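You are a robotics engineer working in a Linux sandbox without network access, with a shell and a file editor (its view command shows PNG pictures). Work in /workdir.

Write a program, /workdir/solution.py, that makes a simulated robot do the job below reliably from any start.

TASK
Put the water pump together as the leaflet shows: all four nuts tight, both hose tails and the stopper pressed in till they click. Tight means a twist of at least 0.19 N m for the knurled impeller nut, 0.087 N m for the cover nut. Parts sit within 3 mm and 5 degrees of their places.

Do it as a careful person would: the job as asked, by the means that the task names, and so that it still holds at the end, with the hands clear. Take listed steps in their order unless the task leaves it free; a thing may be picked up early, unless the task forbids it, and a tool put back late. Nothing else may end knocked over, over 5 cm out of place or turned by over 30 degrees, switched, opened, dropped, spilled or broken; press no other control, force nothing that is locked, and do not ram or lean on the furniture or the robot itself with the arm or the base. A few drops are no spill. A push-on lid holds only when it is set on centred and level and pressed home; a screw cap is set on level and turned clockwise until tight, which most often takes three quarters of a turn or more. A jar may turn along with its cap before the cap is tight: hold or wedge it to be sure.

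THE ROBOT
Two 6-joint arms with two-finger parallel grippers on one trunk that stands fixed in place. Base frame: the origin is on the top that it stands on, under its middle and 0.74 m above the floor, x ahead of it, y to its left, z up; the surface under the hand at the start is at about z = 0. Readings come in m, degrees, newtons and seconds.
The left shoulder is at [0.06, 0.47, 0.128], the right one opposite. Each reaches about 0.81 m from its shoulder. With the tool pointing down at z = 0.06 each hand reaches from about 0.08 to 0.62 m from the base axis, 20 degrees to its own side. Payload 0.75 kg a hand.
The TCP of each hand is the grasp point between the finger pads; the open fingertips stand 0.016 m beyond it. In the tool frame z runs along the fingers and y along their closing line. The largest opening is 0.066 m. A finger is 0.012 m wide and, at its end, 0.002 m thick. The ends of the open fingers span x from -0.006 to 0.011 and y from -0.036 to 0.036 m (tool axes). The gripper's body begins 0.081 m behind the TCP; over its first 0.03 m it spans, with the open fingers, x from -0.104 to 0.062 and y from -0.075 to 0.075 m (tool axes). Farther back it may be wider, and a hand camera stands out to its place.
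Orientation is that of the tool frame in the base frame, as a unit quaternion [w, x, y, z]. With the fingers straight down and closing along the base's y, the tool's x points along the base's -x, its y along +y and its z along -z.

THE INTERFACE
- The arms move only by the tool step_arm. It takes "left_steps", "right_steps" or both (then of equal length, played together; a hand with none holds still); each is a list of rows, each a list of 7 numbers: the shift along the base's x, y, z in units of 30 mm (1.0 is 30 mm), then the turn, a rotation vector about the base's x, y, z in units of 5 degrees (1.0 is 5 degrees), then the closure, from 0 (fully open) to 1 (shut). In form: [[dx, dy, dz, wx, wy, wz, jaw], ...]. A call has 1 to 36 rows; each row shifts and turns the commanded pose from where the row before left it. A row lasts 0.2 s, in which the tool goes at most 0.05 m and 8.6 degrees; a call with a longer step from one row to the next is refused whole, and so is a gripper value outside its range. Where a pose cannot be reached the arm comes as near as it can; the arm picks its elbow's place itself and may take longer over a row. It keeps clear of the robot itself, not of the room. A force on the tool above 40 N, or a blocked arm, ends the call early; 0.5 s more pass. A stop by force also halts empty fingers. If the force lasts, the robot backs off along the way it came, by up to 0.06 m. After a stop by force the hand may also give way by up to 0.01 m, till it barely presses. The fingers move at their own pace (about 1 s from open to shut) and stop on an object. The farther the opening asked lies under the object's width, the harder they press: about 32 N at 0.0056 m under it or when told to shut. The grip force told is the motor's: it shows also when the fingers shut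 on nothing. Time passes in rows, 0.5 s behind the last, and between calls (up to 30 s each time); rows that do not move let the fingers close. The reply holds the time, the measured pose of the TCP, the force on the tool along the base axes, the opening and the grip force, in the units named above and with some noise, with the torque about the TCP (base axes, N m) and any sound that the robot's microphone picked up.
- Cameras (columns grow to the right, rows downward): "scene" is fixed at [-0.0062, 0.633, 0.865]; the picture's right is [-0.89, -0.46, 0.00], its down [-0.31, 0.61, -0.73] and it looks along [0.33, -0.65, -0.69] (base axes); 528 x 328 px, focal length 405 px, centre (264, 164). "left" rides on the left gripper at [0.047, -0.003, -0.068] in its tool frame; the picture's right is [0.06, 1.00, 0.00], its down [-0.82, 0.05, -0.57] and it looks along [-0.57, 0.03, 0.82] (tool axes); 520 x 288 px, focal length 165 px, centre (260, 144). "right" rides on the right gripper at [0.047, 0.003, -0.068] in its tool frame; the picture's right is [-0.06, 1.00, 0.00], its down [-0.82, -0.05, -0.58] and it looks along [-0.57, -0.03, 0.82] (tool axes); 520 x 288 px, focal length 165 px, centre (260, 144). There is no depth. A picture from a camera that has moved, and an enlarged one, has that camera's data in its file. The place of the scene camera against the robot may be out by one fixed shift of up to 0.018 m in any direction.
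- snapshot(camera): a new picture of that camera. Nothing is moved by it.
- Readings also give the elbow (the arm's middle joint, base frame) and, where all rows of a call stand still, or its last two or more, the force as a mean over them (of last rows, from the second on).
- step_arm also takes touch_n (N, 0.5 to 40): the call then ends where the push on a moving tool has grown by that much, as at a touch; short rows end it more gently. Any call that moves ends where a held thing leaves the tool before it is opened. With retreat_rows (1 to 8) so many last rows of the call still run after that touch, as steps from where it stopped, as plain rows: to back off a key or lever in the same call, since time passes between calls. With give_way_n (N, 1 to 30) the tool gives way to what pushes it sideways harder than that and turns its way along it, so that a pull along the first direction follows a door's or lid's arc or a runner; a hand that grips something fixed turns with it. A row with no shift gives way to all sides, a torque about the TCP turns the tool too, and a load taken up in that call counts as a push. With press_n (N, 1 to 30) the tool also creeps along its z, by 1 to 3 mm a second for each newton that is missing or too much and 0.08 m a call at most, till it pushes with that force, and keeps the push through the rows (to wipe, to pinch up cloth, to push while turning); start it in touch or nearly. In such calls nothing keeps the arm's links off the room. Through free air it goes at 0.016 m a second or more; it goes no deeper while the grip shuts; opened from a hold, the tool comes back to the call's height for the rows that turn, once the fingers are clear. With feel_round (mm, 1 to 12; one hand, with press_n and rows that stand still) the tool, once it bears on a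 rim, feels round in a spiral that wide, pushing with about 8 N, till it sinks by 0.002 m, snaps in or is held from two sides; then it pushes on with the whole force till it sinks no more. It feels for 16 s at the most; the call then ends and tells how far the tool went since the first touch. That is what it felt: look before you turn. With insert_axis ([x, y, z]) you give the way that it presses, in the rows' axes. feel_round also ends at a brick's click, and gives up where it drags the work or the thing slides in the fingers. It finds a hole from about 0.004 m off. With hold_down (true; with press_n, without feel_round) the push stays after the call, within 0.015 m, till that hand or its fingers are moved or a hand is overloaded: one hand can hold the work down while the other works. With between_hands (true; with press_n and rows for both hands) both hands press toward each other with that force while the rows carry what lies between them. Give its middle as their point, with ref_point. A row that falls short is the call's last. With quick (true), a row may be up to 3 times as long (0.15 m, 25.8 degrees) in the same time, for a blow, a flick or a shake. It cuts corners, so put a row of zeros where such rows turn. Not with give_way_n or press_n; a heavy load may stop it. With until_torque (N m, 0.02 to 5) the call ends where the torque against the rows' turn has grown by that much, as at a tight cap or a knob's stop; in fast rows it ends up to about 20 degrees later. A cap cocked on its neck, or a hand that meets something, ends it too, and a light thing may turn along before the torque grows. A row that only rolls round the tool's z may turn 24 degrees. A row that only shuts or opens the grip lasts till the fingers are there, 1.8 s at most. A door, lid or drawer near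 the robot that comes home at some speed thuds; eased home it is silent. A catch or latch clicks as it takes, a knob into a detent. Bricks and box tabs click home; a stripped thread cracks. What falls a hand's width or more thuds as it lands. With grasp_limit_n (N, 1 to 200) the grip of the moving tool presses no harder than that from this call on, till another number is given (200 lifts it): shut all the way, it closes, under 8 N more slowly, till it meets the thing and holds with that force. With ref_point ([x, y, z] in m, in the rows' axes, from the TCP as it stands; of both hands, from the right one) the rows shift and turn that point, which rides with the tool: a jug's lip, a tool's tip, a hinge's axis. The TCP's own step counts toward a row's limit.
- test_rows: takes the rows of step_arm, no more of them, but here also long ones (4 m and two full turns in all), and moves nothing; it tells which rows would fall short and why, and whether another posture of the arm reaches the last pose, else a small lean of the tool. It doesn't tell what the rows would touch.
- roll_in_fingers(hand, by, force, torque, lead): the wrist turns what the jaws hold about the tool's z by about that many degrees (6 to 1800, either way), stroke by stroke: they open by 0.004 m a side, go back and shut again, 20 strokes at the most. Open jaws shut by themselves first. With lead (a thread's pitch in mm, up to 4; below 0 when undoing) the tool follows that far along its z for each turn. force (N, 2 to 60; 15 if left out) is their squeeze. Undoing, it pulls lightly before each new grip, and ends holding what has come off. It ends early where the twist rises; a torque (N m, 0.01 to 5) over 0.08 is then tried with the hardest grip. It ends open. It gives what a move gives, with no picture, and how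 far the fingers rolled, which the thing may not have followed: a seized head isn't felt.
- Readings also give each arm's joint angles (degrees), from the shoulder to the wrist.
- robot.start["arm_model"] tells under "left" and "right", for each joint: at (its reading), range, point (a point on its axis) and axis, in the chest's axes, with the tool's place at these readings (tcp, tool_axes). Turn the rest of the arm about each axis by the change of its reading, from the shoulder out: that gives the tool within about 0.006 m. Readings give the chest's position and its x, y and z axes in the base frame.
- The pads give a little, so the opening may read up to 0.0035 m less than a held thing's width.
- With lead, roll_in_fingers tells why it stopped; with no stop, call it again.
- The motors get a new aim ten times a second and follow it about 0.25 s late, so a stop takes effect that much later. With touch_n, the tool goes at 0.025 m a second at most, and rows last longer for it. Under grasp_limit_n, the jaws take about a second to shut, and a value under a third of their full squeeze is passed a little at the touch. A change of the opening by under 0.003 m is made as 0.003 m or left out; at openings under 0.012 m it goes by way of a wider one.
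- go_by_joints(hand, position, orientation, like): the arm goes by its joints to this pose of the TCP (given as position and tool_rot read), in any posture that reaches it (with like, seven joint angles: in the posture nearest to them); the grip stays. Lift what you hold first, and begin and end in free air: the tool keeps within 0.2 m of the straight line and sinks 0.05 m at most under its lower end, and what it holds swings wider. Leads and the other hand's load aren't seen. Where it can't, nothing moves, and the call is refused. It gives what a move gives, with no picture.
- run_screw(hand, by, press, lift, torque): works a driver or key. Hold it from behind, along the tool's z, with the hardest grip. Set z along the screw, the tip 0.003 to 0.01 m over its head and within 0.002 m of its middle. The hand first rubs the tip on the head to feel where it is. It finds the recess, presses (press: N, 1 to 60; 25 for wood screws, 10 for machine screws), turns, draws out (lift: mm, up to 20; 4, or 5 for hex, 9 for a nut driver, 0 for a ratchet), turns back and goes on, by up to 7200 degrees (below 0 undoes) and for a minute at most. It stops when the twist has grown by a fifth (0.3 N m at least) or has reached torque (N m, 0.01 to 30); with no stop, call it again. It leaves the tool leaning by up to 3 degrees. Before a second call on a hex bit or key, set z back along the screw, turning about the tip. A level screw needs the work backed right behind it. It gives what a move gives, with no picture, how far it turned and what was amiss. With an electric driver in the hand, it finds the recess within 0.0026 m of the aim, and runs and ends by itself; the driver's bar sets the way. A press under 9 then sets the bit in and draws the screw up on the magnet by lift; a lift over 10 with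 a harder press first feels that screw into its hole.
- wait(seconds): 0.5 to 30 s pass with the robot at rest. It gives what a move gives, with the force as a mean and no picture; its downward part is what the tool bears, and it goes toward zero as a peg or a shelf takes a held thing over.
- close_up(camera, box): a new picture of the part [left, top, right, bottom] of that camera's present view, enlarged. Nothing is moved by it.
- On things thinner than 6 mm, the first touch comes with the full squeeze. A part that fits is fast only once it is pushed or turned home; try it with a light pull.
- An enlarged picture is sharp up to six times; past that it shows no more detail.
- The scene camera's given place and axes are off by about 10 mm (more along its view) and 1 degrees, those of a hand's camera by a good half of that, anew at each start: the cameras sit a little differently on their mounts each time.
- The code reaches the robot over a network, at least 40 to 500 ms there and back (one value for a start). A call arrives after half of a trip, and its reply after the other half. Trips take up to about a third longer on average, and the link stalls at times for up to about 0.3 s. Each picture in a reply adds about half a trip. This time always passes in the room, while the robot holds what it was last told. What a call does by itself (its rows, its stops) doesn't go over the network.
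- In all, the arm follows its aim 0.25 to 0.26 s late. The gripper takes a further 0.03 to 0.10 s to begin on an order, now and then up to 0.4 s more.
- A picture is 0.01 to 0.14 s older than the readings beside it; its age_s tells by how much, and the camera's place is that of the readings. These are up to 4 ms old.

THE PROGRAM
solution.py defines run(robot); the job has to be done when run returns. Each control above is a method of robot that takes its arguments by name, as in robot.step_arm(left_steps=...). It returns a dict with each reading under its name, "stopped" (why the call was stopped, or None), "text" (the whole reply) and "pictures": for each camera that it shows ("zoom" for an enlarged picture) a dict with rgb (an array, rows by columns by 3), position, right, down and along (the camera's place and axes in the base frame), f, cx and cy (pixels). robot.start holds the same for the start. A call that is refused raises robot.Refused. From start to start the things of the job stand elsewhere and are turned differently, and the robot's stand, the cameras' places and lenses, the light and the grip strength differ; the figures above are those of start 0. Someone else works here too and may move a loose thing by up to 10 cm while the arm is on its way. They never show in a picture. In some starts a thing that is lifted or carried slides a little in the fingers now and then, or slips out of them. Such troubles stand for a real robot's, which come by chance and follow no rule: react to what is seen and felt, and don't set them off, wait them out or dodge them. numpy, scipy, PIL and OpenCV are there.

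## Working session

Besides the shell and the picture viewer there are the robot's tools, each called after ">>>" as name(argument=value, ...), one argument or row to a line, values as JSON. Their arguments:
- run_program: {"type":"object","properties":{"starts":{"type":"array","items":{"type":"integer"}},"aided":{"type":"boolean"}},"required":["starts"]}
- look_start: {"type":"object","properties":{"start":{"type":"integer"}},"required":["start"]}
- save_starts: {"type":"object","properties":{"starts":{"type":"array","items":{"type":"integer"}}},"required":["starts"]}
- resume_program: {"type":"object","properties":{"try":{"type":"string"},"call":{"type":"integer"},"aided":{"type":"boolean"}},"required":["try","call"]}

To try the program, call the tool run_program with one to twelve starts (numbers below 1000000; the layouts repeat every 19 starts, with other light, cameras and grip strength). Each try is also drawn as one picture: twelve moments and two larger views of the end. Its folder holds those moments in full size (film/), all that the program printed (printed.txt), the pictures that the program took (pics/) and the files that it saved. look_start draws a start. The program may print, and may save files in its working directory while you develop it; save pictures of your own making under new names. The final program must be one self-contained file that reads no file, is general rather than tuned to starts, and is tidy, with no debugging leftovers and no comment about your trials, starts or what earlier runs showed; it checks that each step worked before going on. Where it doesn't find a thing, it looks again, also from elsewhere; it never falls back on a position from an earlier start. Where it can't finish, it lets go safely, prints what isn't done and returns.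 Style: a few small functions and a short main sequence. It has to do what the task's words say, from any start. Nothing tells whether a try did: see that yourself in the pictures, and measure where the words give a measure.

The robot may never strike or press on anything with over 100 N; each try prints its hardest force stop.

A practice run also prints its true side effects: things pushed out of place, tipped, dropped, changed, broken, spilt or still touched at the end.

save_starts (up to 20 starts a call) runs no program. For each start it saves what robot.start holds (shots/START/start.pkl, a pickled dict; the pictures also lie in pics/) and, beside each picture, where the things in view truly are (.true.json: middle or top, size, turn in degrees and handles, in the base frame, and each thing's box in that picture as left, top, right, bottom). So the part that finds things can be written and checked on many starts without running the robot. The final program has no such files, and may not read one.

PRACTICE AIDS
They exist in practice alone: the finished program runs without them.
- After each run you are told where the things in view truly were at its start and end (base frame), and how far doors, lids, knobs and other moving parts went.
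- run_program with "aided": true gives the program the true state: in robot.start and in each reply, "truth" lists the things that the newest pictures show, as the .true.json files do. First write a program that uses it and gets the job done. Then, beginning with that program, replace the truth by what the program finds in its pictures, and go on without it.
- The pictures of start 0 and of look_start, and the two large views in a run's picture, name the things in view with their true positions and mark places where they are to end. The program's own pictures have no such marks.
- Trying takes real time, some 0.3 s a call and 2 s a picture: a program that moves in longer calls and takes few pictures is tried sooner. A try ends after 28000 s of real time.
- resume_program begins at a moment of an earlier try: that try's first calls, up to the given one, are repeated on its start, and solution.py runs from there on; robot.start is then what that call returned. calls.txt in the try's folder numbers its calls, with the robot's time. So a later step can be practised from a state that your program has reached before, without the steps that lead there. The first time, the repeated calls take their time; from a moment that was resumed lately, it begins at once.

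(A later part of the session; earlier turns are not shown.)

```bash
cd /workdir && cat src/c_parts*; cat dev/tr; cat dev/harness.py
```

```text
# ---------------------------------------------------------------- the things of the job

STUDS = ray(np.array([0, 120, 240])) * 49
BOARD_TOP, FLANGE_TOP, FULL_OPENING = 0.012, 0.137, 0.066
PUMP_LEVELS = FLANGE_TOP + np.array([1, 10.4, 31]) * MM     # the two flanges and the studs' tops

MOTOR = Shape((0, 0, 0, "0 -12 blue, 58 -12 blue, 58 0 blue, 0 0"),
              (0, 0, 0, "5 0 any ~, 5 34.6 metal, 4 34.6 metal ~, 4 46 metal ~, 3 47 metal, 0 47"),
              *[(x, y, 0, "3 0 metal ~, 3 29 metal ~, 2 30 metal, 0 30") for x, y, _ in STUDS])
MOTOR_BODY = Shape((0, 0, 0, "0 -125 any, 56 -125 any, 56 -12 any, 0 -12"))
MOTOR_FOOT = Shape((0, 0, 4, "0 -125 black, 70 -125 black, 70 -113 black, 0 -113"))
RING = Shape((0, 0, 0, "5.35 0 black, 15 0 black, 15 4.8 black, 13.15 4.8 white, 13.15 9 white, 5.35 9 any, 5.35 0 ~"))
SEAL = Shape((0, 0, 0, "5.3 0 black, 12 0 black, 12 4.5 any, 11 5 any ~, 11 10.8 any ~, 12 10.8 metal, 12 14 pale,"
                       "5.3 14 black, 5.3 0 ~"))
IMPELLER = Shape((0, 0, 0, "5.15 0 brass, 23.65 0 brass, 28.5 0 brass ~, 28.5 8.5 brass, 23.65 8.5 brass, 11 8.5 brass,"
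                           "11 14 brass, 5.15 14 any, 5.15 0 ~"))
KNURLED = Shape((0, 0, 0, "4.15 0 metal, 12.8 0 metal, 12.8 11 metal, 4.15 11 any, 4.15 0 ~"))
GASKET = Shape((0, 0, 0, "35.6 0 red, 58 0 red, 58 3 red, 35.6 3 red, 35.6 0 ~"),
               *[(x, y, 0, "3.5 3.01 any ~, 3.4 3.01") for x, y, _ in STUDS])
COVER = Shape((0, 0, 0, "0 0 blue, 58 0 blue, 58 7.4 blue, 34.4 7.4 blue, 34.4 50 blue, 0 50"),
              *[(0, y, 0, "13.5 50 blue, 13.5 67.8 blue, 9.25 67.8 any, 9.25 52 ~") for y in (17.45, -17.45)],
              (24, 0, 0, "7.05 50 blue, 7.05 67.8 blue, 4.1 67.8 any, 4.1 52 ~"),
              *[(x, y, 0, "3.35 7.41 any ~, 3.25 7.41") for x, y, _ in STUDS])
NUT = Shape((0, 0, 6, "0 0 metal, 5.12 0 metal, 5.12 18.3 metal, 0 18.3"), (0, 0, 0, "3.15 -0.01 any, 3.2 -0.01 ~"),
            (0, 0, 0, "3.2 18.31 any ~, 3.15 18.31"))
STOPPER = Shape((0, 0, 0, "0 0 yellow, 2.85 0 yellow, 4.05 1.5 yellow ~, 4.05 15.9 yellow, 7 15.9 yellow, 7 30 yellow, 0 30"))
STRAINER = Shape((0, 0, 0, "0 28 black, 8.8 28 black ~, 8.8 0 metal, 12.5 0 metal, 12.5 28.9 metal, 9 32 pale, 0 32"))
BLACK_TAIL, ORANGE_TAIL = (
    Shape((0, 0, 0, f"0 0 {p}, 7.9 0 {p}, 9.15 1.5 {p} ~, 9.15 16"), (0, 0, 8, f"0 16 {p}, 12.5 16 {p}, 12.5 26.1 {p}, 0 26.1"),
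          (0, 0, 0, f"8.5 26.1 {p}, 7.15 34 {p} ~, 8.5 34 {p}, 7.15 42 {p} ~, 8.5 42 {p}, 7 50 {p}, 4.8 50 any, 0 50"))
    for p in ("black", "orange"))


# A nut's pitch, the grip's height over its seat (mm), the longest stroke, the grip to run it down (N), its twist when tight (N m).
Thread = namedtuple("Thread", "pitch height stroke grip twist")


class Thing:
    """A part of the pump. Lengths are in mm, and heights run along its own axis."""
    T = None            # its pose, once that is known
    mounted = False     # whether it is on the pump
    score = 0           # how sure its picture was
    tilts = [0]         # how its axis may stand when it is laid down
    fallen = False      # after a mishap, it may lie any way up and on other things
    period = 15         # turned by this angle, it is the same
    two_ended = False   # either end may be up
    reach = 0           # how far from its axis it is gripped
    force = 200         # the hardest grip (N)
    lean = 30           # how far the hand may lean from its axis to put it on
    lever = 0.7         # up to which lever (m) a shoulder bears it with ease
    landmark = None     # what shows where its base is, if that is hidden
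    bears_on = ()       # what it takes down to the seat with it
    bite = 2.5          # sunk this far, it is surely on
    let_go = 0          # the height over its seat at which the fingers open
    top = None          # the height of the face to press on, and the opening for that
    tight_fit = False   # it has to be pressed home
    push = 33           # the force (N, as read) at which pressing ends if nothing clicks
    thread = None       # if it is a nut
    slack = 2.0         # how far over its seat it may seem to stand in the end

    def __init__(self, name, shape, base=None, seat=(0, 0, 0), entry=0, width=0, heights=(), **facts):
        """Its seat is a place on its base; at the entry height over that, it first meets its shaft, stud or socket."""
        self.name, self.shape, self.base, self.seat = name, shape, base, pose(np.multiply(seat, MM))
        self.entry, self.width, self.heights = entry, width * MM, heights
        vars(self).update(facts)
        self.spins = spin(np.arange(0, 360, self.period))

    @property
    def middle(self):
        return carry(self.T, self.shape.middle)

    @property
    def place(self):
        return self.base.T @ self.seat

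    @property
    def height(self):
        return gap(self.place, self.T)[2]

    @property
    def on_its_head(self):
        return 90 not in self.tilts and angle(self.T[:3, 2], UP) > 125

    def lose(self):
        self.T, self.score, self.fallen = None, 0, True

    def symmetries(self):
        flip = rise(2 * self.shape.middle[2]) @ pose(turn=[180, 0, 0])
        return np.concatenate([self.spins, self.spins @ flip]) if self.two_ended else self.spins

    def grips(self, slew=0):
        """Poses of the hand in the part's frame, and a cost for each. A deep grip is best; one by the ends is for need.

        With a slew, the fingers come at the part askew and straighten it as they shut."""
        turns, flips = (range(0, self.period, 15), (0, 180)) if self.reach else (range(0, self.period, 180), [0])
        leans = range(-135, 136, 15) if self.period <= 15 else range(-45, 46, 15)
        turn, lean, height, depth, flip = np.array(list(product(turns, leans, self.heights, (4, 2, 0), flips)), float).T
        place = pose(np.c_[0 * turn, 0 * turn + self.reach, height] * MM, [slew, 0, 0])
        grips = spin(turn) @ place @ leaning(0, lean, flip) @ rise(depth * MM)
        end_on = (lean == flip / 3 - 30) * (self.lean > 30)     # the camera would not see how a slender part is tipped
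        cost = (4 - depth) / 2 + np.abs(height - self.heights[0]) / 3 + 2 * end_on
        if self.period > 15:
            return grips, cost
        return np.r_[grips, pose(self.shape.middle, [90 + slew / 2, 0, 0]) @ rise(np.array([3, 1.5, 0]) * MM)], np.r_[cost, 2, 3, 4]

    def span(self, grips):
        """The part's width between the fingers in these grips."""
        return np.where(np.abs(grips[..., 2, 1]) > 0.7, 2 * self.shape.middle[2], self.width)


def pump_parts(motor):
    """The parts in the leaflet's order."""
    gasket = Thing("gasket", GASKET, motor, (0, 0, 0), 30, 22.4, [1.2], period=120, reach=46.8, force=15, let_go=25.5, slack=30)
    cover = Thing("cover", COVER, motor, (0, 0, 3), 27, 62, [57.5, 60], period=360, lever=0.445, bears_on=[gasket], top=(67.8, 10))
    return [Thing("ceramic ring", RING, motor, (0, 0, 0), 47, 30, [5.5, 7, 2], top=(9, 14)),
            Thing("shaft seal", SEAL, motor, (0, 0, 9), 38, 24, [7, 9], tilts=(0, 90), top=(14, 14), tight_fit=True),
            Thing("impeller", IMPELLER, motor, (0, 0, 23), 24, 57, [5.5, 7], top=(14, 13)),
            Thing("impeller nut", KNURLED, motor, (0, 0, 37), 10, 26, [6, 8], tilts=(0, 90), two_ended=True, bite=0.7, let_go=8,
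                  thread=Thread(1.25, 5, 40, 16, 0.19), slack=1.6),
            gasket, cover,
            *[Thing(f"cover nut {i + 1}", NUT, motor, stud + 10.4 * UP, 19.6, 11.5, [11, 13], tilts=(90, 0), two_ended=True,
                    landmark=cover, lean=65, let_go=6, thread=Thread(1, 16, 48, 200, 0.087), slack=0.9) for i, stud in enumerate(STUDS)],
            Thing("stopper", STOPPER, cover, (24, 0, 51.9), 15.9, 14, [23, 25], tilts=(90, 180), lean=65, let_go=5,
                  top=(30, 6), tight_fit=True, push=38),
            *[Thing(f"{colour} hose tail", shape, cover, (0, y, 51.8), 16, 26, [21], tilts=(90, 0), lean=65, let_go=5,
                    top=(26.1, 19.5), tight_fit=True, push=38)
              for colour, shape, y in (("black", BLACK_TAIL, 17.45), ("orange", ORANGE_TAIL, -17.45))],
            Thing("strainer", STRAINER, cover, (0, 17.45, 77.9), 24, 25, [21, 17], tilts=(0, 90), lean=65, top=(32, 8))]


def finger_edges(width):
    """The edges of both fingers that their own camera sees against the table."""
    lines = []
    for side in (-1, 1):
        y = width / MM / 2
        lines += [[(4.9 + 0.207 * d, side * (y + 1.75 + 0.438 * d), -d) for d in (1, 22)],
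                  [(-4.9 - 0.355 * d, side * (y - 0.07 + 0.1 * d), -d) for d in (1, 22)],
                  [(x, side * y, 0) for x in (-4.2, 4.2)]]
    return Shape(lines=lines)


def finger_planes(width):
    """Each finger, a little enlarged, as the planes that bound it (inside is negative)."""
    return [np.array([[0, 0, 1, -0.8 * MM], [1, 0, 0.21, -5.7 * MM], [-1, 0, 0.36, -5.7 * MM],
                      [0, -side, -0.1, width / 2 - 0.8 * MM], [0, side, 0.45, -width / 2 - 2.6 * MM]])
            for side in (-1, 1)]


def hand_points(width):
    """Points on the hand, each with the room (last column) that it needs round it."""
    fingers = [(x * (4.9 + (0.207 if x > 0 else 0.355) * d), side * (width / MM / 2 + y), -d, d / 12)
               for d in (0, 5, 10, 16, 23, 31, 40, 55, 75) for x in (-1, 0, 1) for side in (-1, 1)
               for y in (0.1 * d, 1.75 + 0.44 * d)]
    body = product((-38, 0, 30), (-75, -38, 0, 38, 75), (-97, -130), [10])
    bracket = product((-68, -97), (-25, 25), (-106, -150), [10])
    camera = product([60], (-22, 22), (-79, -105), [10])
    return np.array([*fingers, *body, *bracket, *camera, (0, 0, -180, 45)]) * MM
#!/bin/bash
# tr run from to [grep -v pattern]
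d=$(ls -d /workdir/runs/$1 2>/dev/null || ls -d /workdir/runs/*_start$1 | tail -1)
awk -v a=$2 -v b=$3 '($1+0>=a && $1+0<=b){f=1} ($1+0>b){f=0} f' $d/trace.txt | grep -Ev "${4:-^$}" | sed -E 's/ +/ /g; s/\[ /[/g; s/\. / /g; s/\.\]/]/g; s/-0 /0 /g; s/ \]/]/g' | cut -c1-${W:-170}
np.set_printoptions(precision=1,suppress=True,linewidth=200)
cv2.setNumThreads(1)
TN={'motor':'pump motor','ceramic ring':'ceramic seal ring','shaft seal':'sprung shaft seal','impeller':'brass impeller','impeller nut':'knurled impeller nut','gasket':'pump gasket','cover':'pump cover','cover nut':'cover nut','black hose tail':'black hose tail','orange hose tail':'orange hose tail','stopper':'priming stopper','strainer':'inlet strainer'}
class D: n=0; t=0; depth=0; trace=[]; calls=[]; shots=[]; view=None; truth=[]; bench=None; stat={}; t0=time.time(); fails=[]; used=[]; sounds=[]
def LOG(*a): D.trace.append('%4d %s%s'%(D.n,' '*D.depth,' '.join(str(x) for x in a)))
class Abort(BaseException): pass
class Skip(Abort): pass
MAXCALLS,MAXREAL,MAXPART=3000,8400,400; D.n0=0
class Counted:
    def __init__(s,r,start): s.r=r; s.start=start; s.Refused=r.Refused
    def __getattr__(s,k):
        f=getattr(s.r,k)
        def call(**kw):
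            if D.n>MAXCALLS or time.time()-D.t0>MAXREAL: raise Abort
            if D.n-D.n0>MAXPART: D.n0=D.n; raise Skip
            D.n+=1; out=f(**kw); D.t=out.get('t',D.t)
            if out.get('stopped'): LOG('STOP',k,out['stopped'])
            if k=='close_up': D.truth=out.get('truth') or []
            else:
                side='left' if 'left_steps' in kw or kw.get('hand')=='left' else 'right'
                D.calls.append((D.n,D.t,side,*[out[side+'_'+x] for x in('position','tool_rot','force','torque','width')]))
                ex=[l for l in out['text'].split('\n') if l.strip() and not l.startswith(('left_','right_','chest','t:','truth','left joints','right joints','stopped','stops so far'))]
                if k=='go_by_joints': D.stat['anchor']=D.stat.get('anchor',0)+1
                if ex and k!='go_by_joints': LOG('TEXT',' / '.join(ex)[:200],'')
            return out
        return call
SHAPES={id(v):k for k,v in list(globals().items()) if isinstance(v,Shape)}
_view=Arm.view
def view_(s,*a):
    v=_view(s,*a); v.rec=dict(n=D.n,side=s.side,jpg=cv2.imencode('.jpg',v.rgb[...,::-1],[cv2.IMWRITE_JPEG_QUALITY,90])[1],f=v.f,cx=v.centre[0]+.5,cy=v.centre[1]+.5,T=v.T,q=v.q,hand=s.hand,fingers=v.fingers,fits={},truth=[{k:t[k] for k in('name','centre','yaw','tilt')} for t in D.truth if 'centre' in t],tag='')
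    D.shots.append(v.rec); D.view=v; return v
Arm.view=view_
_fit=fit
def fit(views,shape,*a,**k):
    T,s=_fit(views,shape,*a,**k); r=views[0].rec; nm=SHAPES.get(id(shape))
    if nm and s>=r['fits'].get(nm,(0,0))[1]: r['fits'][nm]=(T,s); r['screens']=[(SHAPES[id(x)],y) for x,y in views[0].screens]
    return T,s
def true_off(th,T):
    c=[t for t in D.truth if t['name']==TN[th.name.rstrip('123 ')]]
    if not c or th.name=='motor': return ''
    m=carry(T,th.shape.middle); t=min(c,key=lambda t:norm(m-t['centre'])); return 'true%s tilt %d/%d'%(np.round((t['centre']-m)*1e3).astype(int),t['tilt'],angle(T[:3,2],UP))
def show(x):
    if isinstance(x,Thing): return x.name
    if isinstance(x,Arm): return x.side[0]
    if isinstance(x,Blob): return f'{x.place[:2]*1e3} {x.area:.0f} {x.tints[0]}'
    if isinstance(x,(float,np.floating)): return '%.3g'%x
    if isinstance(x,(int,bool,np.bool_)): return str(x)
    if isinstance(x,np.ndarray) and x.shape==(3,): return str(x*(1e3 if 0<np.abs(x).max()<.7 and x[2]!=0 else 1))
    return ''
def wrap(name,after=None,block=False,owner=None):
    f=getattr(owner,name) if owner else globals().get(name)
    if not f: return
    def g(*a,**k):
        head=name+' '+' '.join(filter(None,map(show,a))); D.stat[name]=D.stat.get(name,0)+1
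        if block: LOG(head); D.depth+=1
        n0=len(D.calls)
        try: r=f(*a,**k)
        except Exception as e:
            if not hasattr(e,'seen'):
                e.seen=1; LOG('!!',name,repr(e)); D.fails.append(f'{D.n}:{name}')
                if not isinstance(e,(Failed,GiveUp)): LOG(traceback.format_exc()[-900:])
            raise
        finally: D.depth-=block
        D.used=D.calls[n0:]
        if after:
            t=after(r,*a)
            if t is not None: LOG('=' if block else head,t)
        return r
    setattr(owner,name,g) if owner else globals().update({name:g})
def _sight(r,b,a,th,*x):
    D.view.rec['tag']=f'{th.name} {r[1]:.2f}'; return f'{r[1]:.2f} {gap(th.T,r[0])[:5]} {true_off(th,r[0])}'
def _seat(r,b,a,th,*x):
    s=max(f[1] for f in D.view.rec['fits'].values()); D.view.rec['tag']=f'seat {th.name} {s:.2f}'; return f'{s:.2f} {gap(th.place,th.T)[:5]} {true_off(th,th.T)}'
def _rec(r,v,th,blob):
    if r[0]<.3: return
    v.rec['tag']+=f' {th.name[:9]} {r[0]:.2f}'; return f'{r[0]:.2f} {carry(r[1],th.shape.middle)*1e3} {true_off(th,r[1])}'
def _plan(w,b,th,*x): return f"{w.arm.side} lean {angle((th.T@w.grip)[:3,2],-UP):.0f}/{angle(((th.place if w.spot is None else w.spot)@w.grip)[:3,2],-UP):.0f} tip {w.grip[:3,3]*1e3} open {w.opening*1e3:.0f}{' slew'*(not np.allclose(w.approach,w.grip))}{'' if w.spot is None else ' RELAY %s'%(w.spot[:3,3]*1e3)}"
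wrap('sight',_sight); wrap('see_on_seat',_seat); wrap('recognise',_rec); wrap('plan',_plan)
wrap('probe',lambda r,b,a,th,s:f'{r} {gap(th.place,a.hand@a.hold)[:5]-[0,0,th.entry,0,0]} F{a.force}')
wrap('arrive',lambda r,a,T,p=np.eye(4),*x:f'{gap(a.hand@p,T@p)[:3]} x{len(D.used)}',owner=Arm); wrap('shut',lambda r,a,*x:'%.1f'%(a.width*1e3),owner=Arm)
wrap('touch_down',lambda r,a,*x:' '.join('%.1f/%.0f'%(c[3][2]*1e3,c[5][2]) for c in D.used))
wrap('tighten',lambda r,a,*x:f'{r} '+' '.join('%d'%round(100*c[6][2]) for c in D.used)[-260:],True)
wrap('press',lambda r,*x:f'{r} '+' '.join('%.1f/%.0f'%(c[3][2]*1e3,c[5][2]) for c in D.used[-14:]),True)
wrap('screw',lambda r,*x:f'{r} z '+' '.join('%.0f'%(c[3][2]*1e3) for c in D.used[::3]),True); wrap('stroke_plan',lambda r,*x:f'{r[0].side} lean {angle(r[1][:3,2],-UP):.0f} stroke {r[2]}'); wrap('press_plan',lambda r,*x:f'{r[0].side} lean {angle(r[1][:3,2],-UP):.0f}'); wrap('sight_motor',lambda r,*x:'%.2f'%r[1])
wrap('get_bearings',lambda r,b,*x:f"motor {b.motor.T[:3,3]*1e3} yaw {bearing(b.motor.T[:2,0]):.1f} leaflet {carry(inv(b.site),b.leaflet[0][:3,3])*1e3} {b.leaflet[2][1]:.3f} trims {b.arms[0].trim} {b.arms[1].trim}",True)
wrap('note_clutter',lambda r,b,*x:f"balls {len(b.balls)} board {np.array(b.board[1])*1e3} {np.array(b.board[2])*1e3} scores {[round(float(t.score),2) for t in b.things]}")
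for _n in 'pick put_on set_down secure sweep examine come_clear line_up release inspect calibrate seek_on_pump'.split(): wrap(_n,None,True)
for _n in 'locate check_hold find_again fetch turn take_view find_leaflet find_motor'.split(): wrap(_n)
wrap('travel',owner=Bench); wrap('line',owner=Arm); wrap('play',owner=Arm); wrap('learn_lens',owner=Arm)
def checkpoint(b,tag):
    A=[{k:(v.name if isinstance(v,Thing) else v) for k,v in vars(a).items() if k not in('robot','reply','other')} for a in b.arms]
    st=dict(n=D.n,arms=A,things={t.name:{k:getattr(t,k) for k in('T','mounted','score')} for t in [b.motor,*b.things]},
            rest={k:v for k,v in vars(b).items() if k not in('arms','motor','things')},rng=RNG.bit_generator.state)
    st['rest']['ground']=st['rest']['ground'][::8].astype(np.float32)
    pickle.dump(st,open(f'ck_{tag}.pkl','wb')); LOG('CK',tag,'t',D.t,'real',int(time.time()-D.t0)); dump(False)
def restore(b,st):
    by={t.name:t for t in [b.motor,*b.things]}
    for k,v in st['things'].items(): vars(by[k]).update(v)
    for a,d in zip(b.arms,st['arms']): vars(a).update(d); a.held=by.get(a.held)
    vars(b).update(st['rest']); D.n=st['n']; RNG.bit_generator.state=st['rng']
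def dump(all=True):
    open('trace.txt','w').write('\n'.join(D.trace)+'\n')
    if all:
        for i in range(0,len(D.shots),400): pickle.dump(D.shots[i:i+400],open(f'shots{i//400}.pkl','wb'))
        pickle.dump(D.calls,open('log.pkl','wb'))
_install,_bearings,_survey,_run=install,get_bearings,survey,run
SUMMARY=[]; SKIP=set(); UNTIL=99; D.skip=0
def get_bearings(b,*a):
    D.bench=b
    if CK: restore(b,CK); SKIP.update(t.name for t in b.things if t.mounted); D.skip=bool(b.board); D.n0=D.n
    else: _bearings(b,*a); D.n0=D.n; checkpoint(b,'cal')
def survey(b,*a,**k):
    if not D.skip: _survey(b,*a,**k)
    D.skip=0
def install(b,th,*a):
    i=b.things.index(th)
    if th.name in SKIP or i>UNTIL: return
    D.n0=D.n; checkpoint(b,str(i)); LOG('####',th.name); D.stat.clear(); D.fails.clear()
    try: _install(b,th,*a)
    except (Skip,Failed,GiveUp):
        SUMMARY.append('SKIP'); LOG('SKIPPED')
        if i in(4,5) or b.bumps>5: raise Abort
        if i<3: SKIP.update(t.name for t in b.things[:4])
        if i==10: SKIP.add('strainer')
        th.fallen=False
        for arm in b.arms:
            with suppress(Failed): come_clear(b,arm)
    finally: SUMMARY.append(f"{i}:"+''.join(f"{c}{D.stat[k]}" for c,k in zip('kpPs',('pick','probe','press','screw')) if D.stat.get(k,0)>(c=='k'))+(f'!{len(D.fails)}'*bool(D.fails)))
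def run(robot):
    try: _run(Counted(robot,START0 if CK else robot.start))
    except Abort: SUMMARY.append('ABORT')
    except Exception: LOG(traceback.format_exc()); print(traceback.format_exc()[-400:])
    print(' '.join(SUMMARY),'real',int(time.time()-D.t0)); LOG('SUMMARY',*SUMMARY); dump()
```

```bash
cd /workdir && W=150 dev/tr 89 480 900 'arrive|recognise' | head -150
```

```text
 481 sight l motor 24 0.89 [0.8 -0.3 0 0 0] 
 482 see_on_seat l gasket 0.91 [0.5 0.3 0 -0.2 0] true[2 -2 0] tilt 0/0
 482 CK 5 t 1149.8 real 1215
 482 #### cover
 482 plan cover 0 right lean 15/15 tip [-1 0 53.6] open 74 RELAY [125.4 62.5 12]
 482 pick cover
 488 sight r cover 24 0.76 [-0.3 -0.4 -0.3 0 0.3] true[0 -2 -2] tilt 0/0
 490 sight r cover 24 0.77 [0 0 -0.2 0 0] true[0 -2 -1] tilt 0/0
 495 shut r 200 61.7
 496 STOP step_arm stopped in row 7 (right hand): the held thing left the tool; the commanded pose is now the measured one
 496 !! play Failed('the right hand lost its hold or fell short')
 496 come_clear l
 497 STOP step_arm stopped in row 1 (right hand): the held thing left the tool; the commanded pose is now the measured one
 497 !! play Failed('the left hand lost its hold or fell short')
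 497 come_clear r
 501 sweep [351.9 -202.4 86.1]
 505 examine [355.2 -210.8] 9771 3 0
 507 plan cover 0.333 right lean 15/15 tip [0.5 0 55.6] open 74 RELAY [122.4 63.3 12]
 507 pick cover
 511 sight r cover 24 0.76 [-0.4 -0.1 -0.4 0 -0.4] true[0 -2 -1] tilt 0/0
 513 sight r cover 24 0.74 [0.2 -0.2 -0.4 0 0.1] true[0 -2 -1] tilt 0/0
 515 shut r 200 61.7
 517 sight r cover 24 0.71 [0 0.1 0 0 0] true[0 -2 -1] tilt 1/0
 517 set_down r
 517 !! travel Failed('there is no free way for the right arm')
 517 come_clear l
 519 come_clear r
 520 set_down r
 527 touch_down r 3.32 83.0/-2 83.0/1 83.1/4 82.9/8
 527 release r
 530 sweep [351.4 -205.5 47.9]
 532 examine [349.9 -206.9] 8505 3 0
 534 plan cover 0.667 right lean 16/15 tip [0.5 0 55.6] open 74 RELAY [124.8 52.9 12]
 534 pick cover
 538 sight r cover 24 0.76 [0.1 0.2 0.1 0.3 0.1] true[0 -2 -1] tilt 0/0
 541 sight r cover 24 0.74 [-0.1 0 -0.4 0 0] true[0 -2 -1] tilt 0/0
 544 shut r 200 61.7
 546 sight r cover 24 0.70 [0.2 -0.5 0.1 0 0.1] true[1 -3 -1] tilt 1/0
 546 set_down r
 546 !! travel Failed('there is no free way for the right arm')
 546 come_clear l
 548 come_clear r
 549 set_down r
 557 touch_down r 3.12 84.0/-6 83.2/-1 83.2/3 83.0/5 82.4/8
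 557 release r
 560 sweep [350.2 -207.4 46.9]
 562 examine [349.4 -208.6] 8504 3 0
 564 plan cover 1 right lean 16/15 tip [1 0 56.1] open 74 RELAY [132 -83.8 12]
 564 pick cover
 568 sight r cover 24 0.85 [-0.1 0 0 0.4 0.3] true[0 -1 -1] tilt 0/0
 573 sight r cover 24 0.82 [0 0 0.3 0.1 0] true[0 -1 -2] tilt 0/0
 575 shut r 200 61.7
 577 sight r cover 24 0.84 [-0.2 -0.6 -0.3 -0.1 0] true[0 -2 -1] tilt 0/0
 577 set_down r
 586 touch_down r 3.19 81.7/-5 81.4/-2 81.3/4 80.3/2 80.0/5
 586 release r
 589 sweep [132 -83.8 12]
 591 examine [130.6 -92.1] 10049 3 0
 593 plan cover 1 right lean 19/15 tip [-1 0 53.6] open 74 RELAY [126.7 58.9 12]
 593 pick cover
 597 sight r cover 24 0.78 [-0.6 -0.1 -0.8 0.3 -0.1] true[1 -1 1] tilt 9/9
 599 sight r cover 24 0.77 [0.1 0 0.1 -0.1 0] true[1 -1 1] tilt 9/9
 602 shut r 200 61.7
 603 STOP step_arm stopped in row 7 (right hand): the held thing left the tool; the commanded pose is now the measured one
 603 !! play Failed('the right hand lost its hold or fell short')
 603 come_clear l
 605 come_clear r
 609 sweep 
 613 examine [162.6 -276.4] 1086 5 1
 615 examine [156.3 -220.5] 420 5 1
 621 examine [451.4 -254.7] 101 2 1
 628 examine [451.4 -254.7] 101 2 3
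 636 examine [129.9 -147.1] 59 2 1
 640 examine [127.2 -91.4] 8590 3 1
 643 examine [101.1 -137.4] 101 2 1
 647 examine [454.4 -148.9] 1478 2 1
 654 examine [296.2 -105.8] 178 2 1
 657 examine [396.2 -65.8] 123 2 1
 661 examine [396.2 -65.8] 123 2 3
 667 examine [449.6 -216.9] 875 2 1
 675 examine [162.3 -7.5] 148 2 1
 684 examine [407.2 32] 169 2 1
 695 examine [446.6 -48.7] 733 2 1
 707 examine [433.4 -110.8] 77 2 1
 721 examine [138.3 203.9] 430 2 1
 753 note_clutter balls 119 board [112.5 0.6 0] [242.8 349.4 12] scores [0.84, 0.95, 0.55, 0.72, 0.89, 0.71, 0.65, 0.62, 0.56, 0.73, 0.53, 0.8, 0.69]
 753 plan cover 1.33 right lean 19/15 tip [-1 0 56.1] open 74 RELAY [123.9 53.3 12]
 753 pick cover
 759 sight r cover 24 0.75 [-0.6 0.3 -0.5 0.2 -0.1] true[1 0 1] tilt 9/9
 761 sight r cover 24 0.76 [0 0 -0.3 -0.2 0] true[1 0 1] tilt 9/9
 765 shut r 200 61.7
 767 sight r cover 24 0.74 [-0.1 0.4 0.6 0.3 0.1] true[1 -1 0] tilt 9/8
 767 set_down r
 767 !! travel Failed('there is no free way for the right arm')
 767 come_clear l
 769 come_clear r
 770 set_down r
 777 touch_down r 3.72 79.0/-2 78.1/0 78.1/3 78.1/6
 777 release r
 780 sweep [126.3 -88.3 42.2]
 782 examine [130 -94] 9938 3 0
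 784 plan cover 1.67 right lean 19/15 tip [-0.5 0 55.6] open 74 RELAY [131.6 55.2 12]
 784 pick cover
 788 sight r cover 24 0.77 [-0.3 0.2 -0.2 0 0.2] true[0 -1 1] tilt 9/9
 791 sight r cover 24 0.76 [-0.1 0.2 -0.1 -0.1 0] true[1 -1 1] tilt 9/9
 793 shut r 200 61.7
 795 sight r cover 24 0.75 [-0.3 0 0 0.1 -0.1] true[1 -1 0] tilt 9/9
 795 set_down r
 795 !! travel Failed('there is no free way for the right arm')
 795 come_clear l
 797 come_clear r
 798 set_down r
 805 touch_down r 3.83 78.5/-3 78.4/1 78.4/2 78.3/7
 805 release r
 808 sweep [126 -88 42]
 810 examine [129.6 -93.8] 10001 3 0
 812 plan cover 2 right lean 10/0 tip [0 0 55.5] open 74 RELAY [123.6 52.1 12]
 812 pick cover
 816 sight r cover 24 0.79 [-0.3 0.1 0.2 -0.1 0.1] true[1 -1 0] tilt 9/9
 819 sight r cover 24 0.83 [-0.3 -0.2 -0.5 -0.1 0] true[1 -1 1] tilt 9/9
 821 shut r 200 61.7
 823 sight r cover 24 0.82 [0 0.3 0.2 0 0] true[1 -1 1] tilt 9/9
 823 set_down r
 823 !! travel Failed('there is no free way for the right arm')
 823 come_clear l
 825 come_clear r
 831 set_down r
 839 touch_down r 3.88 79.5/-5 78.4/0 78.3/3 77.7/5 77.7/8
 839 release r
 842 sweep 
 844 examine [162.5 -276.6] 1080 5 1
 846 examine [156.2 -220.5] 416 5 1
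 853 examine [451.5 -232.2] 550 2 1
 861 examine [128.1 -108.5] 6388 3 1
 863 examine [80.1 -77.8] 43 2 1
 869 examine [296.3 -106.2] 200 2 1
 871 examine [296.3 -106.2] 200 2 3
 873 examine [387.8 -57.6] 82 2 1
 880 examine [452.7 -123.8] 3068 2 1
 883 SKIPPED
 883 SUMMARY 0:p1 1:p1P1 2:p1 3:p1s1 4:p1 SKIP 5:k8!8 ABORT
```

```bash
cd /workdir && cat dev/off.py; cat src/f_look*
```

```text
import glob
for f in sorted(glob.glob('/workdir/src/*.py')): exec(open(f).read())
exec(open('/workdir/dev/tools.py').read())
def rundir(run): return sorted(glob.glob(f'/workdir/runs/{run}') or glob.glob(f'/workdir/runs/*_start{run}'))[-1]
class shots(dict):
    def __init__(self,run):
        for f in sorted(glob.glob(rundir(run)+'/shots?.pkl')): self.update({s['n']:s for s in pickle.load(open(f,'rb'))})
    def __getitem__(self,n):
        s=dict(self.get(n)); s['rgb']=cv2.imdecode(s['jpg'],1)[...,::-1].copy(); v=View(s,s['T'],s['fingers']); v.rec=s; v.screens=[(globals()[k],T) for k,T in s.get('screens',[])]; return v
exec(open('/workdir/dev/start0.py').read()); np.set_printoptions(precision=2,suppress=True,linewidth=170)
class R: start=START0
def bench_at(run,tag):
    st=pickle.load(open(rundir(run)+f'/ck_{tag}.pkl','rb')); b=Bench(R); by={t.name:t for t in [b.motor,*b.things]}
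    for k,v in st['things'].items(): vars(by[k]).update(v)
    for a,d in zip(b.arms,st['arms']): vars(a).update(d); a.held=by.get(a.held)
    vars(b).update(st['rest']); return b
def ck(run,tag): return pickle.load(open(f'/workdir/runs/{run}/ck_{tag}.pkl','rb'))
def survey_data(run):
    d=pickle.load(open(f'/workdir/runs/{run}/survey.pkl','rb')); V=[]
    for o in d['views']:
        o['rgb']=cv2.imdecode(o['jpg'],1); v=View(o,o['T'],o['fingers']); v.kind=o['kind']; v.truth=o.get('truth'); v.of=o.get('of'); v.side=o['side']; v.run=run; V.append(v)
    return d,V
RUNS=[f'042_start{i}' for i in range(20,32) if i!=27]

# ---------------------------------------------------------------- getting one's bearings

def viewpoints(bench, arm, point, distance, leans=range(-30, 46, 15)):
    """Free poses of the hand from which its camera sees the point clear of the fingers."""
    turn, lean, roll = np.array(list(product(range(-60, 61, 30), leans, range(-135, 136, 45)))).T
    T = leaning(bearing(point - arm.shoulder) + turn, lean, roll)
    T[:, :3, 3] = point - carry(T, [arm.lens[:3, 3]])[:, 0] - distance * (T[:, :3, :3] @ [-0.29, 0, 0.957])
    return T[(joint_room(arm.joints(T)) > 12) & (bench.room(arm, T, FULL_OPENING, load=True) > 0.02)]


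def take_view(bench, point, distance, whim=0.0, slant=0, arms=None):
    """Brings a camera to where it sees the point past all else, at about this slant; with whim, from a chance side."""
    arms = arms or sorted(bench.arms, key=lambda arm: norm(arm.shoulder - point) + whim * RNG.normal() / 20)
    for farther, arm in product((0, 0.03, 0.07), arms):
        poses = viewpoints(bench, arm, point, distance + farther)
        if len(poses):
            sight = (poses @ arm.lens)[:, :3, 3] - point
            free = bench.clearance((point + sight[:, None] * np.linspace(0.3, 0.9, 8)[:, None]).reshape(-1, 3))
            cost = np.abs(angle(sight, UP) - slant) / 10 + np.abs(arm.joints(poses) - arm.q).sum(1) / 150 + whim * RNG.normal(size=len(poses))
            bench.go(arm, poses[np.argmin(cost - 200 * free.reshape(len(poses), -1).min(1).clip(max=0.03))])
            if arm.width < 0.06 and not arm.held:
                arm.open(FULL_OPENING)
            return arm
    raise Failed("there is no place to look from")


def look_down(bench, point, radius, distance, **how):
    """A picture of the ball round a point, from above."""
    return take_view(bench, point, distance, **how).view(point, radius)


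def look(bench, arm, thing, T=None, margin=0.008):
    """A close-up of a thing, with all that may hide it as screens."""
    T = thing.T if T is None else T
    view = arm.view(carry(T, thing.shape.middle), thing.shape.radius + margin)
    view.screens = [s for s in bench.solids([thing]) if norm(s[1][:3, 3] - T[:3, 3]) < 0.2]
    if arm.held and arm.held is not thing:
        view.screens.append((arm.held.shape, arm.hand @ arm.hold))
    return view


def patches(view, mask, height):
    """The connected patches of a mask, the largest first: (area in square mm, place on that level, mask)."""
    mask = cv2.morphologyEx(mask.astype(np.uint8), cv2.MORPH_OPEN, np.ones((3, 3)))
    count, labels, stats, centres = cv2.connectedComponentsWithStats(cv2.morphologyEx(mask, cv2.MORPH_CLOSE, np.ones((5, 5))))
    places = view.on_plane(centres, height)
    areas = stats[:, 4] * (carry(inv(view.T), places)[:, 2] / view.f / MM) ** 2
    return [(areas[i], places[i], labels == i) for i in np.argsort(-areas) if i > 0 and areas[i] > 40]


def sight_motor(view, T, turns):
    """Seeks the motor widely round pose T; gives its pose and the share of its edges that were found."""
    reach = view.f * 0.06 / norm(T[:3, 3] - view.T[:3, 3])
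    fits = [fit([view], MOTOR, start, doubt(10, 15, 6, 6), reaches=(16, 10, 6, 4, 3))
            for start in scan(view, MOTOR, np.array([rise(h) @ T @ spin(a) for a in turns for h in (-0.02, 0, 0.02)]), reach)[:12]]
    return max(fits, key=itemgetter(1))


def fit_trims(bench):
    """Fits both arms' trims, and the motor's place on the board, to all sightings of the motor; stray ones count little."""
    spread = np.r_[np.tile([2.5] * 5 + [3, 3, 3, 1.5, 1.5, 3, 6, 6, 6], 2), 50, 50, 10]

    def motor(x):
        return nudge(bench.motor.T, [x[28], x[29], 0, 0, 0, x[30]])

    def misses(x):
        rows = [x / spread]
        for arm, trim in zip(bench.arms, (x[:14], x[14:28])):
            if arm.sightings:
                q, seen = map(np.array, zip(*arm.sightings))
                miss = gap(inv(motor(x)) @ arm.hands(q, trim) @ arm.lens @ seen, np.eye(4)) / np.repeat([0.3, 0.12], 3)
                rows.append((miss / (1 + (miss ** 2).sum(1, keepdims=True) / 20) ** 0.35).ravel())
        return np.concatenate(rows)
    x = least_squares(misses, np.r_[bench.arms[0].trim, bench.arms[1].trim, 0, 0, 0]).x
    bench.arms[0].trim, bench.arms[1].trim, bench.motor.T = x[:14], x[14:28], motor(x)


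def find_motor(bench):
    """Looks at each large blue thing till one is the motor."""
    for y, arm in product((0, -0.15, 0.15, -0.3, 0.3), bench.arms):
        with suppress(Failed):
            view = look_down(bench, np.array([0.3, y, 0.1]), 1, 0.33, arms=[arm])
            for area, place, _ in patches(view, view.tints == BLUE, FLANGE_TOP):
                if area > 2500 and 0.1 < place[0] < 0.55 and abs(place[1]) < 0.4:
                    near = look_down(bench, place, 0.11, 0.25, arms=[arm])
                    T, share = sight_motor(near, pose(place), range(0, 120, 10))
                    if share > 0.55:
                        bench.motor.T = pose([*T[:2, 3], FLANGE_TOP]) @ spin(bearing(T[:2, 0]))
                        arm.sightings.append((near.q, inv(near.T) @ T))
                        return fit_trims(bench)
    raise Failed("the motor is not to be seen")


def calibrate(bench, arm):
    """Looks at the motor from several sides, and learns from that where the hand truly is."""
    motor, tried = bench.motor, []
    for _ in range(16):
        wide = len(arm.sightings) < 3
        poses = viewpoints(bench, arm, motor.middle, 0.22 if wide else 0.16, leans=(0, 20, 40))
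        if tried:
            unlike = norm((arm.joints(poses)[:, None] - tried) * [2, 2, 2, 1, 1, 0.7], axis=2).min(1)
            bench.go(arm, poses[np.argsort(unlike)[int(len(poses) * RNG.uniform(0.85, 0.99))]])
        else:
            bench.go(arm, arm.nearest(poses))
        tried.append(arm.q)
        view = look(bench, arm, motor, margin=0.035 if wide else 0)
        T, share = sight_motor(view, motor.T, range(-16, 17, 8)) if wide else best_fit(
            [view], MOTOR, motor.T, doubt(3, 3, 1, 1.5), tries=10, reaches=WIDE)
        if share > 0.55:
            arm.sightings.append((view.q, inv(view.T) @ T))
            fit_trims(bench)
        if len(arm.sightings) >= 8:
            return
    raise Failed(f"the {arm.side} camera does not find the motor")


def find_leaflet(bench, views):
    """The box that the leaflet fills: it leans back from the nearest edge of the large white patch behind the motor."""
    points = np.zeros((0, 3))
    for view in views:
        ground = carry(inv(bench.site), view.on_plane(view.grid(1), BOARD_TOP).reshape(-1, 3)).reshape(*view.tints.shape, 3)
        light = view.tone.mean(2) > 1.08 * np.median(view.tone.mean(2)[view.tints <= WOOD])
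        behind = (np.abs(ground[..., 0] - 0.3) < 0.2) & (np.abs(ground[..., 1]) < 0.45)
        for area, _, mask in patches(view, (view.tints == GREY) & light & behind, BOARD_TOP):
            if area > 6000:
                points = np.r_[points, ground[mask]]
    if not len(points):
        raise Failed("the leaflet is not to be seen")
    near = np.percentile(points[:, 0], 0.2)
    sides = np.percentile(points[points[:, 0] < near + 0.025, 1], [0, 100])
    return bench.site @ pose([near, sides.mean(), BOARD_TOP], [0, 24, 0]), (0.1, 0, 0.15), (0.1, np.ptp(sides) / 2 + 0.01, 0.16)


def get_bearings(bench, attempt):
    """Learns the hands' true poses, and finds the motor, the way it faces and the leaflet."""
    for arm in bench.arms:
        bench.travel(arm, np.array([np.copysign(25 + 8 * attempt, arm.shoulder[1]), -8, 102, 0, 78, 0]))
        arm.trim, arm.sightings = np.zeros(14), []
        arm.learn_lens()
    find_motor(bench)
    for arm in bench.arms:
        calibrate(bench, arm)
    views = [look_down(bench, bench.motor.T[:3, 3] + [0.07, 0, -0.05], 1, 0.33, arms=[arm]) for arm in bench.arms[::-1]]
    for view in views:
        view.screens = bench.solids()
    bench.motor.T = max(bench.motor.T @ spin(np.arange(0, 360, 120)),
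                        key=lambda T: sum(fit([view], MOTOR_FOOT, T, doubt(3, 2, 0.5, 1), reaches=(6, 4, 3))[1] for view in views))
    bench.site = pose(bench.motor.T[:3, 3] * [1, 1, 0]) @ spin((bearing(bench.motor.T[:2, 0]) + 45) % 90 - 45)
    views += [look_down(bench, carry(bench.site, [0.13, y, 0.06]), 1, 0.3, slant=25) for y in (0.27, -0.27)]
    bench.leaflet = find_leaflet(bench, views)


# ---------------------------------------------------------------- finding the parts

LIKELY, SURE = 0.36, 0.5     # picture scores
Blob = namedtuple("Blob", "area place mask tints")


def open_ground(bench, view, margin=0.003):
    """The pixels at which the camera sees the ground past the fingers and all known things."""
    px = view.grid(4)
    free = view.shows(view.on_plane(px.reshape(-1, 2), 0.02))
    for height in (0.005, 0.014, 0.022, 0.03, 0.045, 0.06, 0.08, 0.1, 0.13):
        free[free] = bench.clearance(view.on_plane(px.reshape(-1, 2)[free], height)) > margin
    return cv2.resize(free.reshape(px.shape[:2]).astype(np.uint8), view.size, interpolation=cv2.INTER_NEAREST) > 0


def blobs(view, free, level=0.02):
    """The patches that have a sharp outline, as stains in the wood have not, and are no label on the loose cover."""
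    spans = [(cv2.dilate(view.tone, np.ones((n, n))) - cv2.erode(view.tone, np.ones((n, n)))).max(2) for n in (4, 11)]
    found = []
    for tints in ([GREY], [BLUE], [RED], [*range(RED + 1, len(TINTS))]):
        for area, place, mask in patches(view, np.isin(view.tints, tints) & free, level):
            border = cv2.morphologyEx(mask.astype(np.uint8), cv2.MORPH_GRADIENT, np.ones((3, 3))) > 0
            near, far = spans[0][border], spans[1][border]
            step, contrast, sharpness = np.percentile([near, far, near / (far + 1)], 80, axis=1)
            label = level < FLANGE_TOP and np.mean(view.tints[border & ~mask] == BLUE) > 0.5
            if step > 18 and (sharpness > 0.5 or contrast > 80) and not label:
                found.append(Blob(area, place, mask, tints))
    return sorted(found, key=lambda blob: -blob.area)


def suspects(bench, view, blob):
    """The loose parts that may be this blob, by its colour and size."""
    tint = np.bincount(view.tints[blob.mask]).argmax()
    return [t for t in bench.things if not t.mounted and 0.04 < blob.area / (np.pi * (t.shape.radius / MM) ** 2) < 1.6
            and max(PAINTS[paint][tint] for paint in t.shape.paint if paint != "any") >= 0.6]


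def supports(thing, view, place, lying):
    """What the thing may rest on where it shows at this place: the height of its lowest point, and how that tips it."""
    radius, around = thing.shape.radius, ray(np.arange(0, 360, 10))
    x, y = np.clip(view.pixels(place + around * (radius + 0.008)), 0, view.size - 1).astype(int).T
    board, wood = (view.tints[y, x] == tint for tint in (BOARD, WOOD))
    floors = [floor for floor, seen in ((BOARD_TOP, board), (0, wood)) if seen.sum() > 2] or [BOARD_TOP]
    slopes = [] if len(floors) < 2 else [18] if lying else [a for a in (11, 22, 35, 50) if a * radius < 1.3]
    edge = ray(bearing(around[wood].sum(0) - around[board].sum(0)) + 90)
    tips = [0 * UP] + [a * way for a in (10, 22, 40) for way in around[::6] if thing.fallen and not lying]
    if place[2] > FLANGE_TOP:
        return list(product(PUMP_LEVELS[:2 + (radius > 0.025)], tips))
    return [*product(floors, tips), *[(0, a * edge) for a in slopes]] + [(2 * BOARD_TOP, 0 * UP)] * (thing.shape is GASKET or thing.fallen)


def resting_poses(thing, view, place):
    """The ways in which the thing may rest so that its middle shows where the place does."""
    shape, poses = thing.shape, []
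    for tilt in (0, 90, 180) if thing.fallen and thing.period <= 15 else thing.tilts:
        yaws = range(0, 360, 10) if tilt == 90 or shape is COVER else [0]
        for yaw, roll, (floor, tip) in product(yaws, shape.rolls[::2] if tilt == 90 else shape.rolls, supports(thing, view, place, tilt == 90)):
            T = pose(turn=tip) @ spin(yaw) @ pose(turn=[0, tilt, 0]) @ spin(roll) @ pose(-shape.middle)
            poses.append(pose(view.on_plane(view.pixels(place), floor - carry(T, shape.fixed[0])[:, 2].min())) @ T)
    return np.array(poses)


def rate(view, thing, blob, resting, start):
    """Fits the thing to the blob; gives its score and pose. One of the wrong size would seem to float or sink."""
    shape = thing.shape
    T, share = fit([view], shape, start, doubt(3, 2, 5, 8), reaches=(9, 6, 4, 3))
    if thing.period > 15:
        turns = np.arange(0, 120, 3) if shape is GASKET else np.arange(-9, 10, 3)
        T = max(T @ spin(turns), key=lambda T: view.match(shape, T, 3)[3].mean())
        T, share = fit([view], shape, T, doubt(3, 2, 5, 8), reaches=(6, 4, 3))
    paint, covered = likeness(view, shape, T, blob.mask)
    shown, afloat = view.shows(carry(T, shape.fixed[0])).mean(), carry(T - resting, shape.middle)[2]
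    overturned = np.abs(angle(T[:3, 2], UP) - thing.tilts).min() > 55
    return share * paint * shown * covered ** 0.5 * 0.85 ** overturned / (1 + (afloat / 0.007) ** 4), T, resting


def recognise(view, thing, blob):
    """How well the thing explains the blob, and at which pose."""
    reach = view.f * (0.006 + 0.35 * thing.shape.radius) / norm(blob.place - view.T[:3, 3])
    poses = scan(view, thing.shape, scan(view, thing.shape, resting_poses(thing, view, blob.place), reach)[:60], reach / 3)
    best = max((rate(view, thing, blob, T, T) for T in poses[:12]), key=itemgetter(0))
    for _ in range(25):
        if 0.2 < best[0] < 0.6:
            best = max(best, rate(view, thing, blob, best[2], nudge(best[1], RNG.normal(size=6) * doubt(1.5, 1, 5, 5))), key=itemgetter(0))
    return best[:2]


def examine(bench, blob, whim):
    """Takes a close look at the whole of a blob; gives score and pose for each shape that it may well be."""
    radius, slant = 0, 30 * any(thing.fallen and not thing.mounted for thing in bench.things)
    for _ in range(3):
        radius, first = max(radius, 0.025 + np.sqrt(blob.area) * 0.55 * MM), blob
        view = look_down(bench, blob.place, radius, 0.13 + radius, whim=whim, slant=slant)
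        close = norm(view.on_plane(view.grid(1), 0.02) - blob.place, axis=2) < radius / 2
        blob = next((b for b in blobs(view, open_ground(bench, view)) if b.tints == first.tints and close[b.mask].any()), None)
        if blob is None:
            return {}
        if not (blob.mask[[6, -7]].any() or blob.mask[:, [6, -7]].any() or blob.area > 3 * first.area):
            break
    view.screens = [s for s in bench.solids() if norm(s[1][:3, 3] - blob.place) < 0.2]
    find = {shape: recognise(view, t, blob) for shape, t in {t.shape: t for t in suspects(bench, view, blob)}.items()}
    return {shape: result for shape, result in find.items() if result[0] > max(0.25, 0.8 * best_score(find))}


def best_score(find):
    return max((score for score, _ in find.values()), default=0)


def assign(wanted, finds):
    """Shares the finds out among the wanted parts so that they fit best as a whole."""
    scores = np.array([[find.get(thing.shape, [0])[0] for find in finds] for thing in wanted])
    for thing in wanted:
        thing.score, thing.T = 0, None
    for i, j in zip(*linear_sum_assignment(scores * (scores > LIKELY), maximize=True)):
        if scores[i, j] > LIKELY:
            wanted[i].score, wanted[i].T = finds[j][wanted[i].shape]


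def note_board(bench, view, free):
    """Adds the picture's board and wood to those seen before, and fits the board's rectangle to them."""
    px = view.grid(6).reshape(-1, 2)
    x, y = px.astype(int).T
    points, tints = view.on_plane(px, BOARD_TOP), view.tints[y, x]
    keep = free[y, x] & (tints <= WOOD) & (angle(view.T[:3, 3] - points, UP) < 50)
    bench.ground = np.r_[bench.ground, np.c_[carry(inv(bench.site), points)[:, :2], 1 - 2 * tints][keep]]
    low, high = np.full(2, -1.0), np.full(2, 1.0)
    for axis in (0, 1, 0, 1):
        strip = bench.ground[(bench.ground[:, 1 - axis] > low[1 - axis]) & (bench.ground[:, 1 - axis] < high[1 - axis])]
        strip = strip[np.argsort(strip[:, axis])]
        total = np.cumsum(strip[:, 2])
        if (strip[:, 2] > 0).sum() < 300:
            return
        last = np.argmax(total - np.minimum.accumulate(total))
        low[axis], high[axis] = strip[[total[:last + 1].argmin(), last], axis]
    bench.board = bench.site, (*(low + high) / 2, 0), (*(high - low) / 2, BOARD_TOP)


def note_clutter(bench, views):
    """Fills what else lies on the board, such as the gasket's rest and the nut driver, with balls."""
    balls = []
    for view in views:
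        px = view.grid(1)
        ground = view.on_plane(px.reshape(-1, 2), BOARD_TOP)
        inside = (np.abs(carry(inv(bench.site), ground) - bench.board[1]) < np.array(bench.board[2]) - [0.008, 0.008, -1]).all(1)
        inside &= angle(view.T[:3, 3] - ground, UP) < 45
        mask = ~np.isin(view.tints, (BOARD, RED)) & inside.reshape(px.shape[:2]) & open_ground(bench, view, 0.002)
        depth = cv2.distanceTransform(np.pad(mask.astype(np.uint8), 1), cv2.DIST_L2, 5)[1:-1, 1:-1]
        for pixel, size in zip(*[a[(depth > 3) & (depth > cv2.dilate(depth, np.ones((5, 5))) - 0.3)] for a in (px, depth)]):
            radius = min(size * carry(inv(view.T), view.on_plane(pixel, 0.02))[2] / view.f, 0.017)
            ball = np.r_[view.on_plane(pixel, BOARD_TOP + max(radius, 0.01)), radius]
            if radius > 0.003 and norm(np.reshape(balls, (-1, 4)) - ball, axis=1).min(initial=1) > 0.7 * radius:
                balls.append(ball)
    balls = np.reshape(balls, (-1, 4))
    bench.balls = balls[bench.clearance(balls[:, :3], [t for t in bench.things if t.shape is GASKET]) > balls[:, 3] + 0.006]


def tiles(bench, places, whim):
    """Looks at these places of the table in their order, as many at a time as a picture shows."""
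    while len(places := places[(bench.clearance(places + 0.01 * UP) > 0.004) & (places[:, 0] > 0)]):
        spot = places[norm(places - places[0], axis=1) < 0.11].mean(0)
        try:
            view = look_down(bench, spot if bench.clearance(spot[None] + 0.05 * UP) > 0.02 else places[0], 0.085, 0.21, whim=whim)
        except Failed:
            places = places[norm(places - places[0], axis=1) > 0.05]
            continue
        free = open_ground(bench, view)
        note_board(bench, view, free)
        yield view, [blob for blob in blobs(view, free) if angle(view.T[:3, 3] - blob.place, UP) < 55 and suspects(bench, view, blob)]
        seen = np.pad(cv2.erode(np.pad(free.astype(np.uint8), 1), np.ones((21, 21)))[1:-1, 1:-1], 1)
        x, y = np.clip(view.pixels(places) + 1, 0, view.size + 1).astype(int).T
        places = places[1:][((seen[y, x] == 0) | (angle(view.T[:3, 3] - places, UP) > 50))[1:]]


def sweep(bench, wanted, near=None, whim=0.0):
    """Seeks the wanted parts round a place, or all over the board; if need be, also farther off. Gives the pictures."""
    local = np.array(list(product(np.arange(-0.28, 0.3, 0.02), np.arange(-0.52, 0.53, 0.02), [BOARD_TOP])))
    places, views, finds, examined = carry(bench.site, local), [], [], np.zeros((0, 3))
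    order = local @ [0.3, 1, 0] if near is None else norm((places - near)[:, :2], axis=1)
    inner = (np.abs(local[:, :2]) < [0.19, 0.41]).all(1) if near is None else order < 0.15
    assign(wanted, finds)
    for zone, enough in ((inner, 1 if near is None else SURE), (~inner, LIKELY)):
        pictures = tiles(bench, places[zone][np.argsort(order[zone])], whim)
        while min(thing.score for thing in wanted) < enough and (tile := next(pictures, None)):
            views.append(tile[0])
            for blob in tile[1]:
                if norm(examined - blob.place, axis=1).min(initial=1) > 0.015 and bench.clearance(blob.place[None]) > 0.003:
                    examined = np.r_[examined, [blob.place]]
                    with suppress(Failed):
                        finds.append(examine(bench, blob, whim))
                        if 0 < best_score(finds[-1]) < SURE:
                            finds[-1] = max(finds[-1], examine(bench, blob, whim + 2), key=best_score)
                    assign(wanted, finds)
    return views


def survey(bench, whim):
    """Finds all loose parts anew, and what else lies on the board."""
    loose, bench.balls = [thing for thing in bench.things if not thing.mounted], np.zeros((0, 4))
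    note_clutter(bench, sweep(bench, loose, whim=whim))


def seek_on_pump(bench, thing, whim):
    """Looks whether a part that fell has come to lie on the pump, beside those that are mounted."""
    middle, thing.score = bench.motor.middle, LIKELY if whim else SURE
    view = look_down(bench, middle, 0.05 + thing.shape.radius, 0.2, whim=whim)
    over_pump = norm(view.on_plane(view.grid(1), middle[2]) - middle, axis=2) < 0.06 + thing.shape.radius
    view.screens, taken = bench.solids([thing]), [middle] + [t.middle for t in bench.things if t.mounted]
    for blob in blobs(view, over_pump, middle[2]):
        if thing in suspects(bench, view, blob):
            score, T = recognise(view, thing, blob)
            apart = thing.shape.radius > 0.025 or norm((taken - carry(T, thing.shape.middle))[:, :2], axis=1).min() > 0.008
            if score > thing.score and apart and np.mean(bench.clearance(carry(T, thing.shape.fixed[0]), [thing]) > 0.003) > 0.4:
                thing.score, thing.T = score, T


def find_again(bench, thing, near):
    """Seeks a part that is not where it was, more than once and from other sides."""
    for whim in range(3):
        if thing.T is None and thing.fallen and (whim or norm((near - bench.motor.middle)[:2]) < 0.08):
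            seek_on_pump(bench, thing, 2 * whim)
        if thing.T is None and not whim:
            sweep(bench, [thing], near)
        elif thing.T is None:
            survey(bench, whim)
    if thing.T is None:
        raise GiveUp(f"the {thing.name} is not to be found")
```

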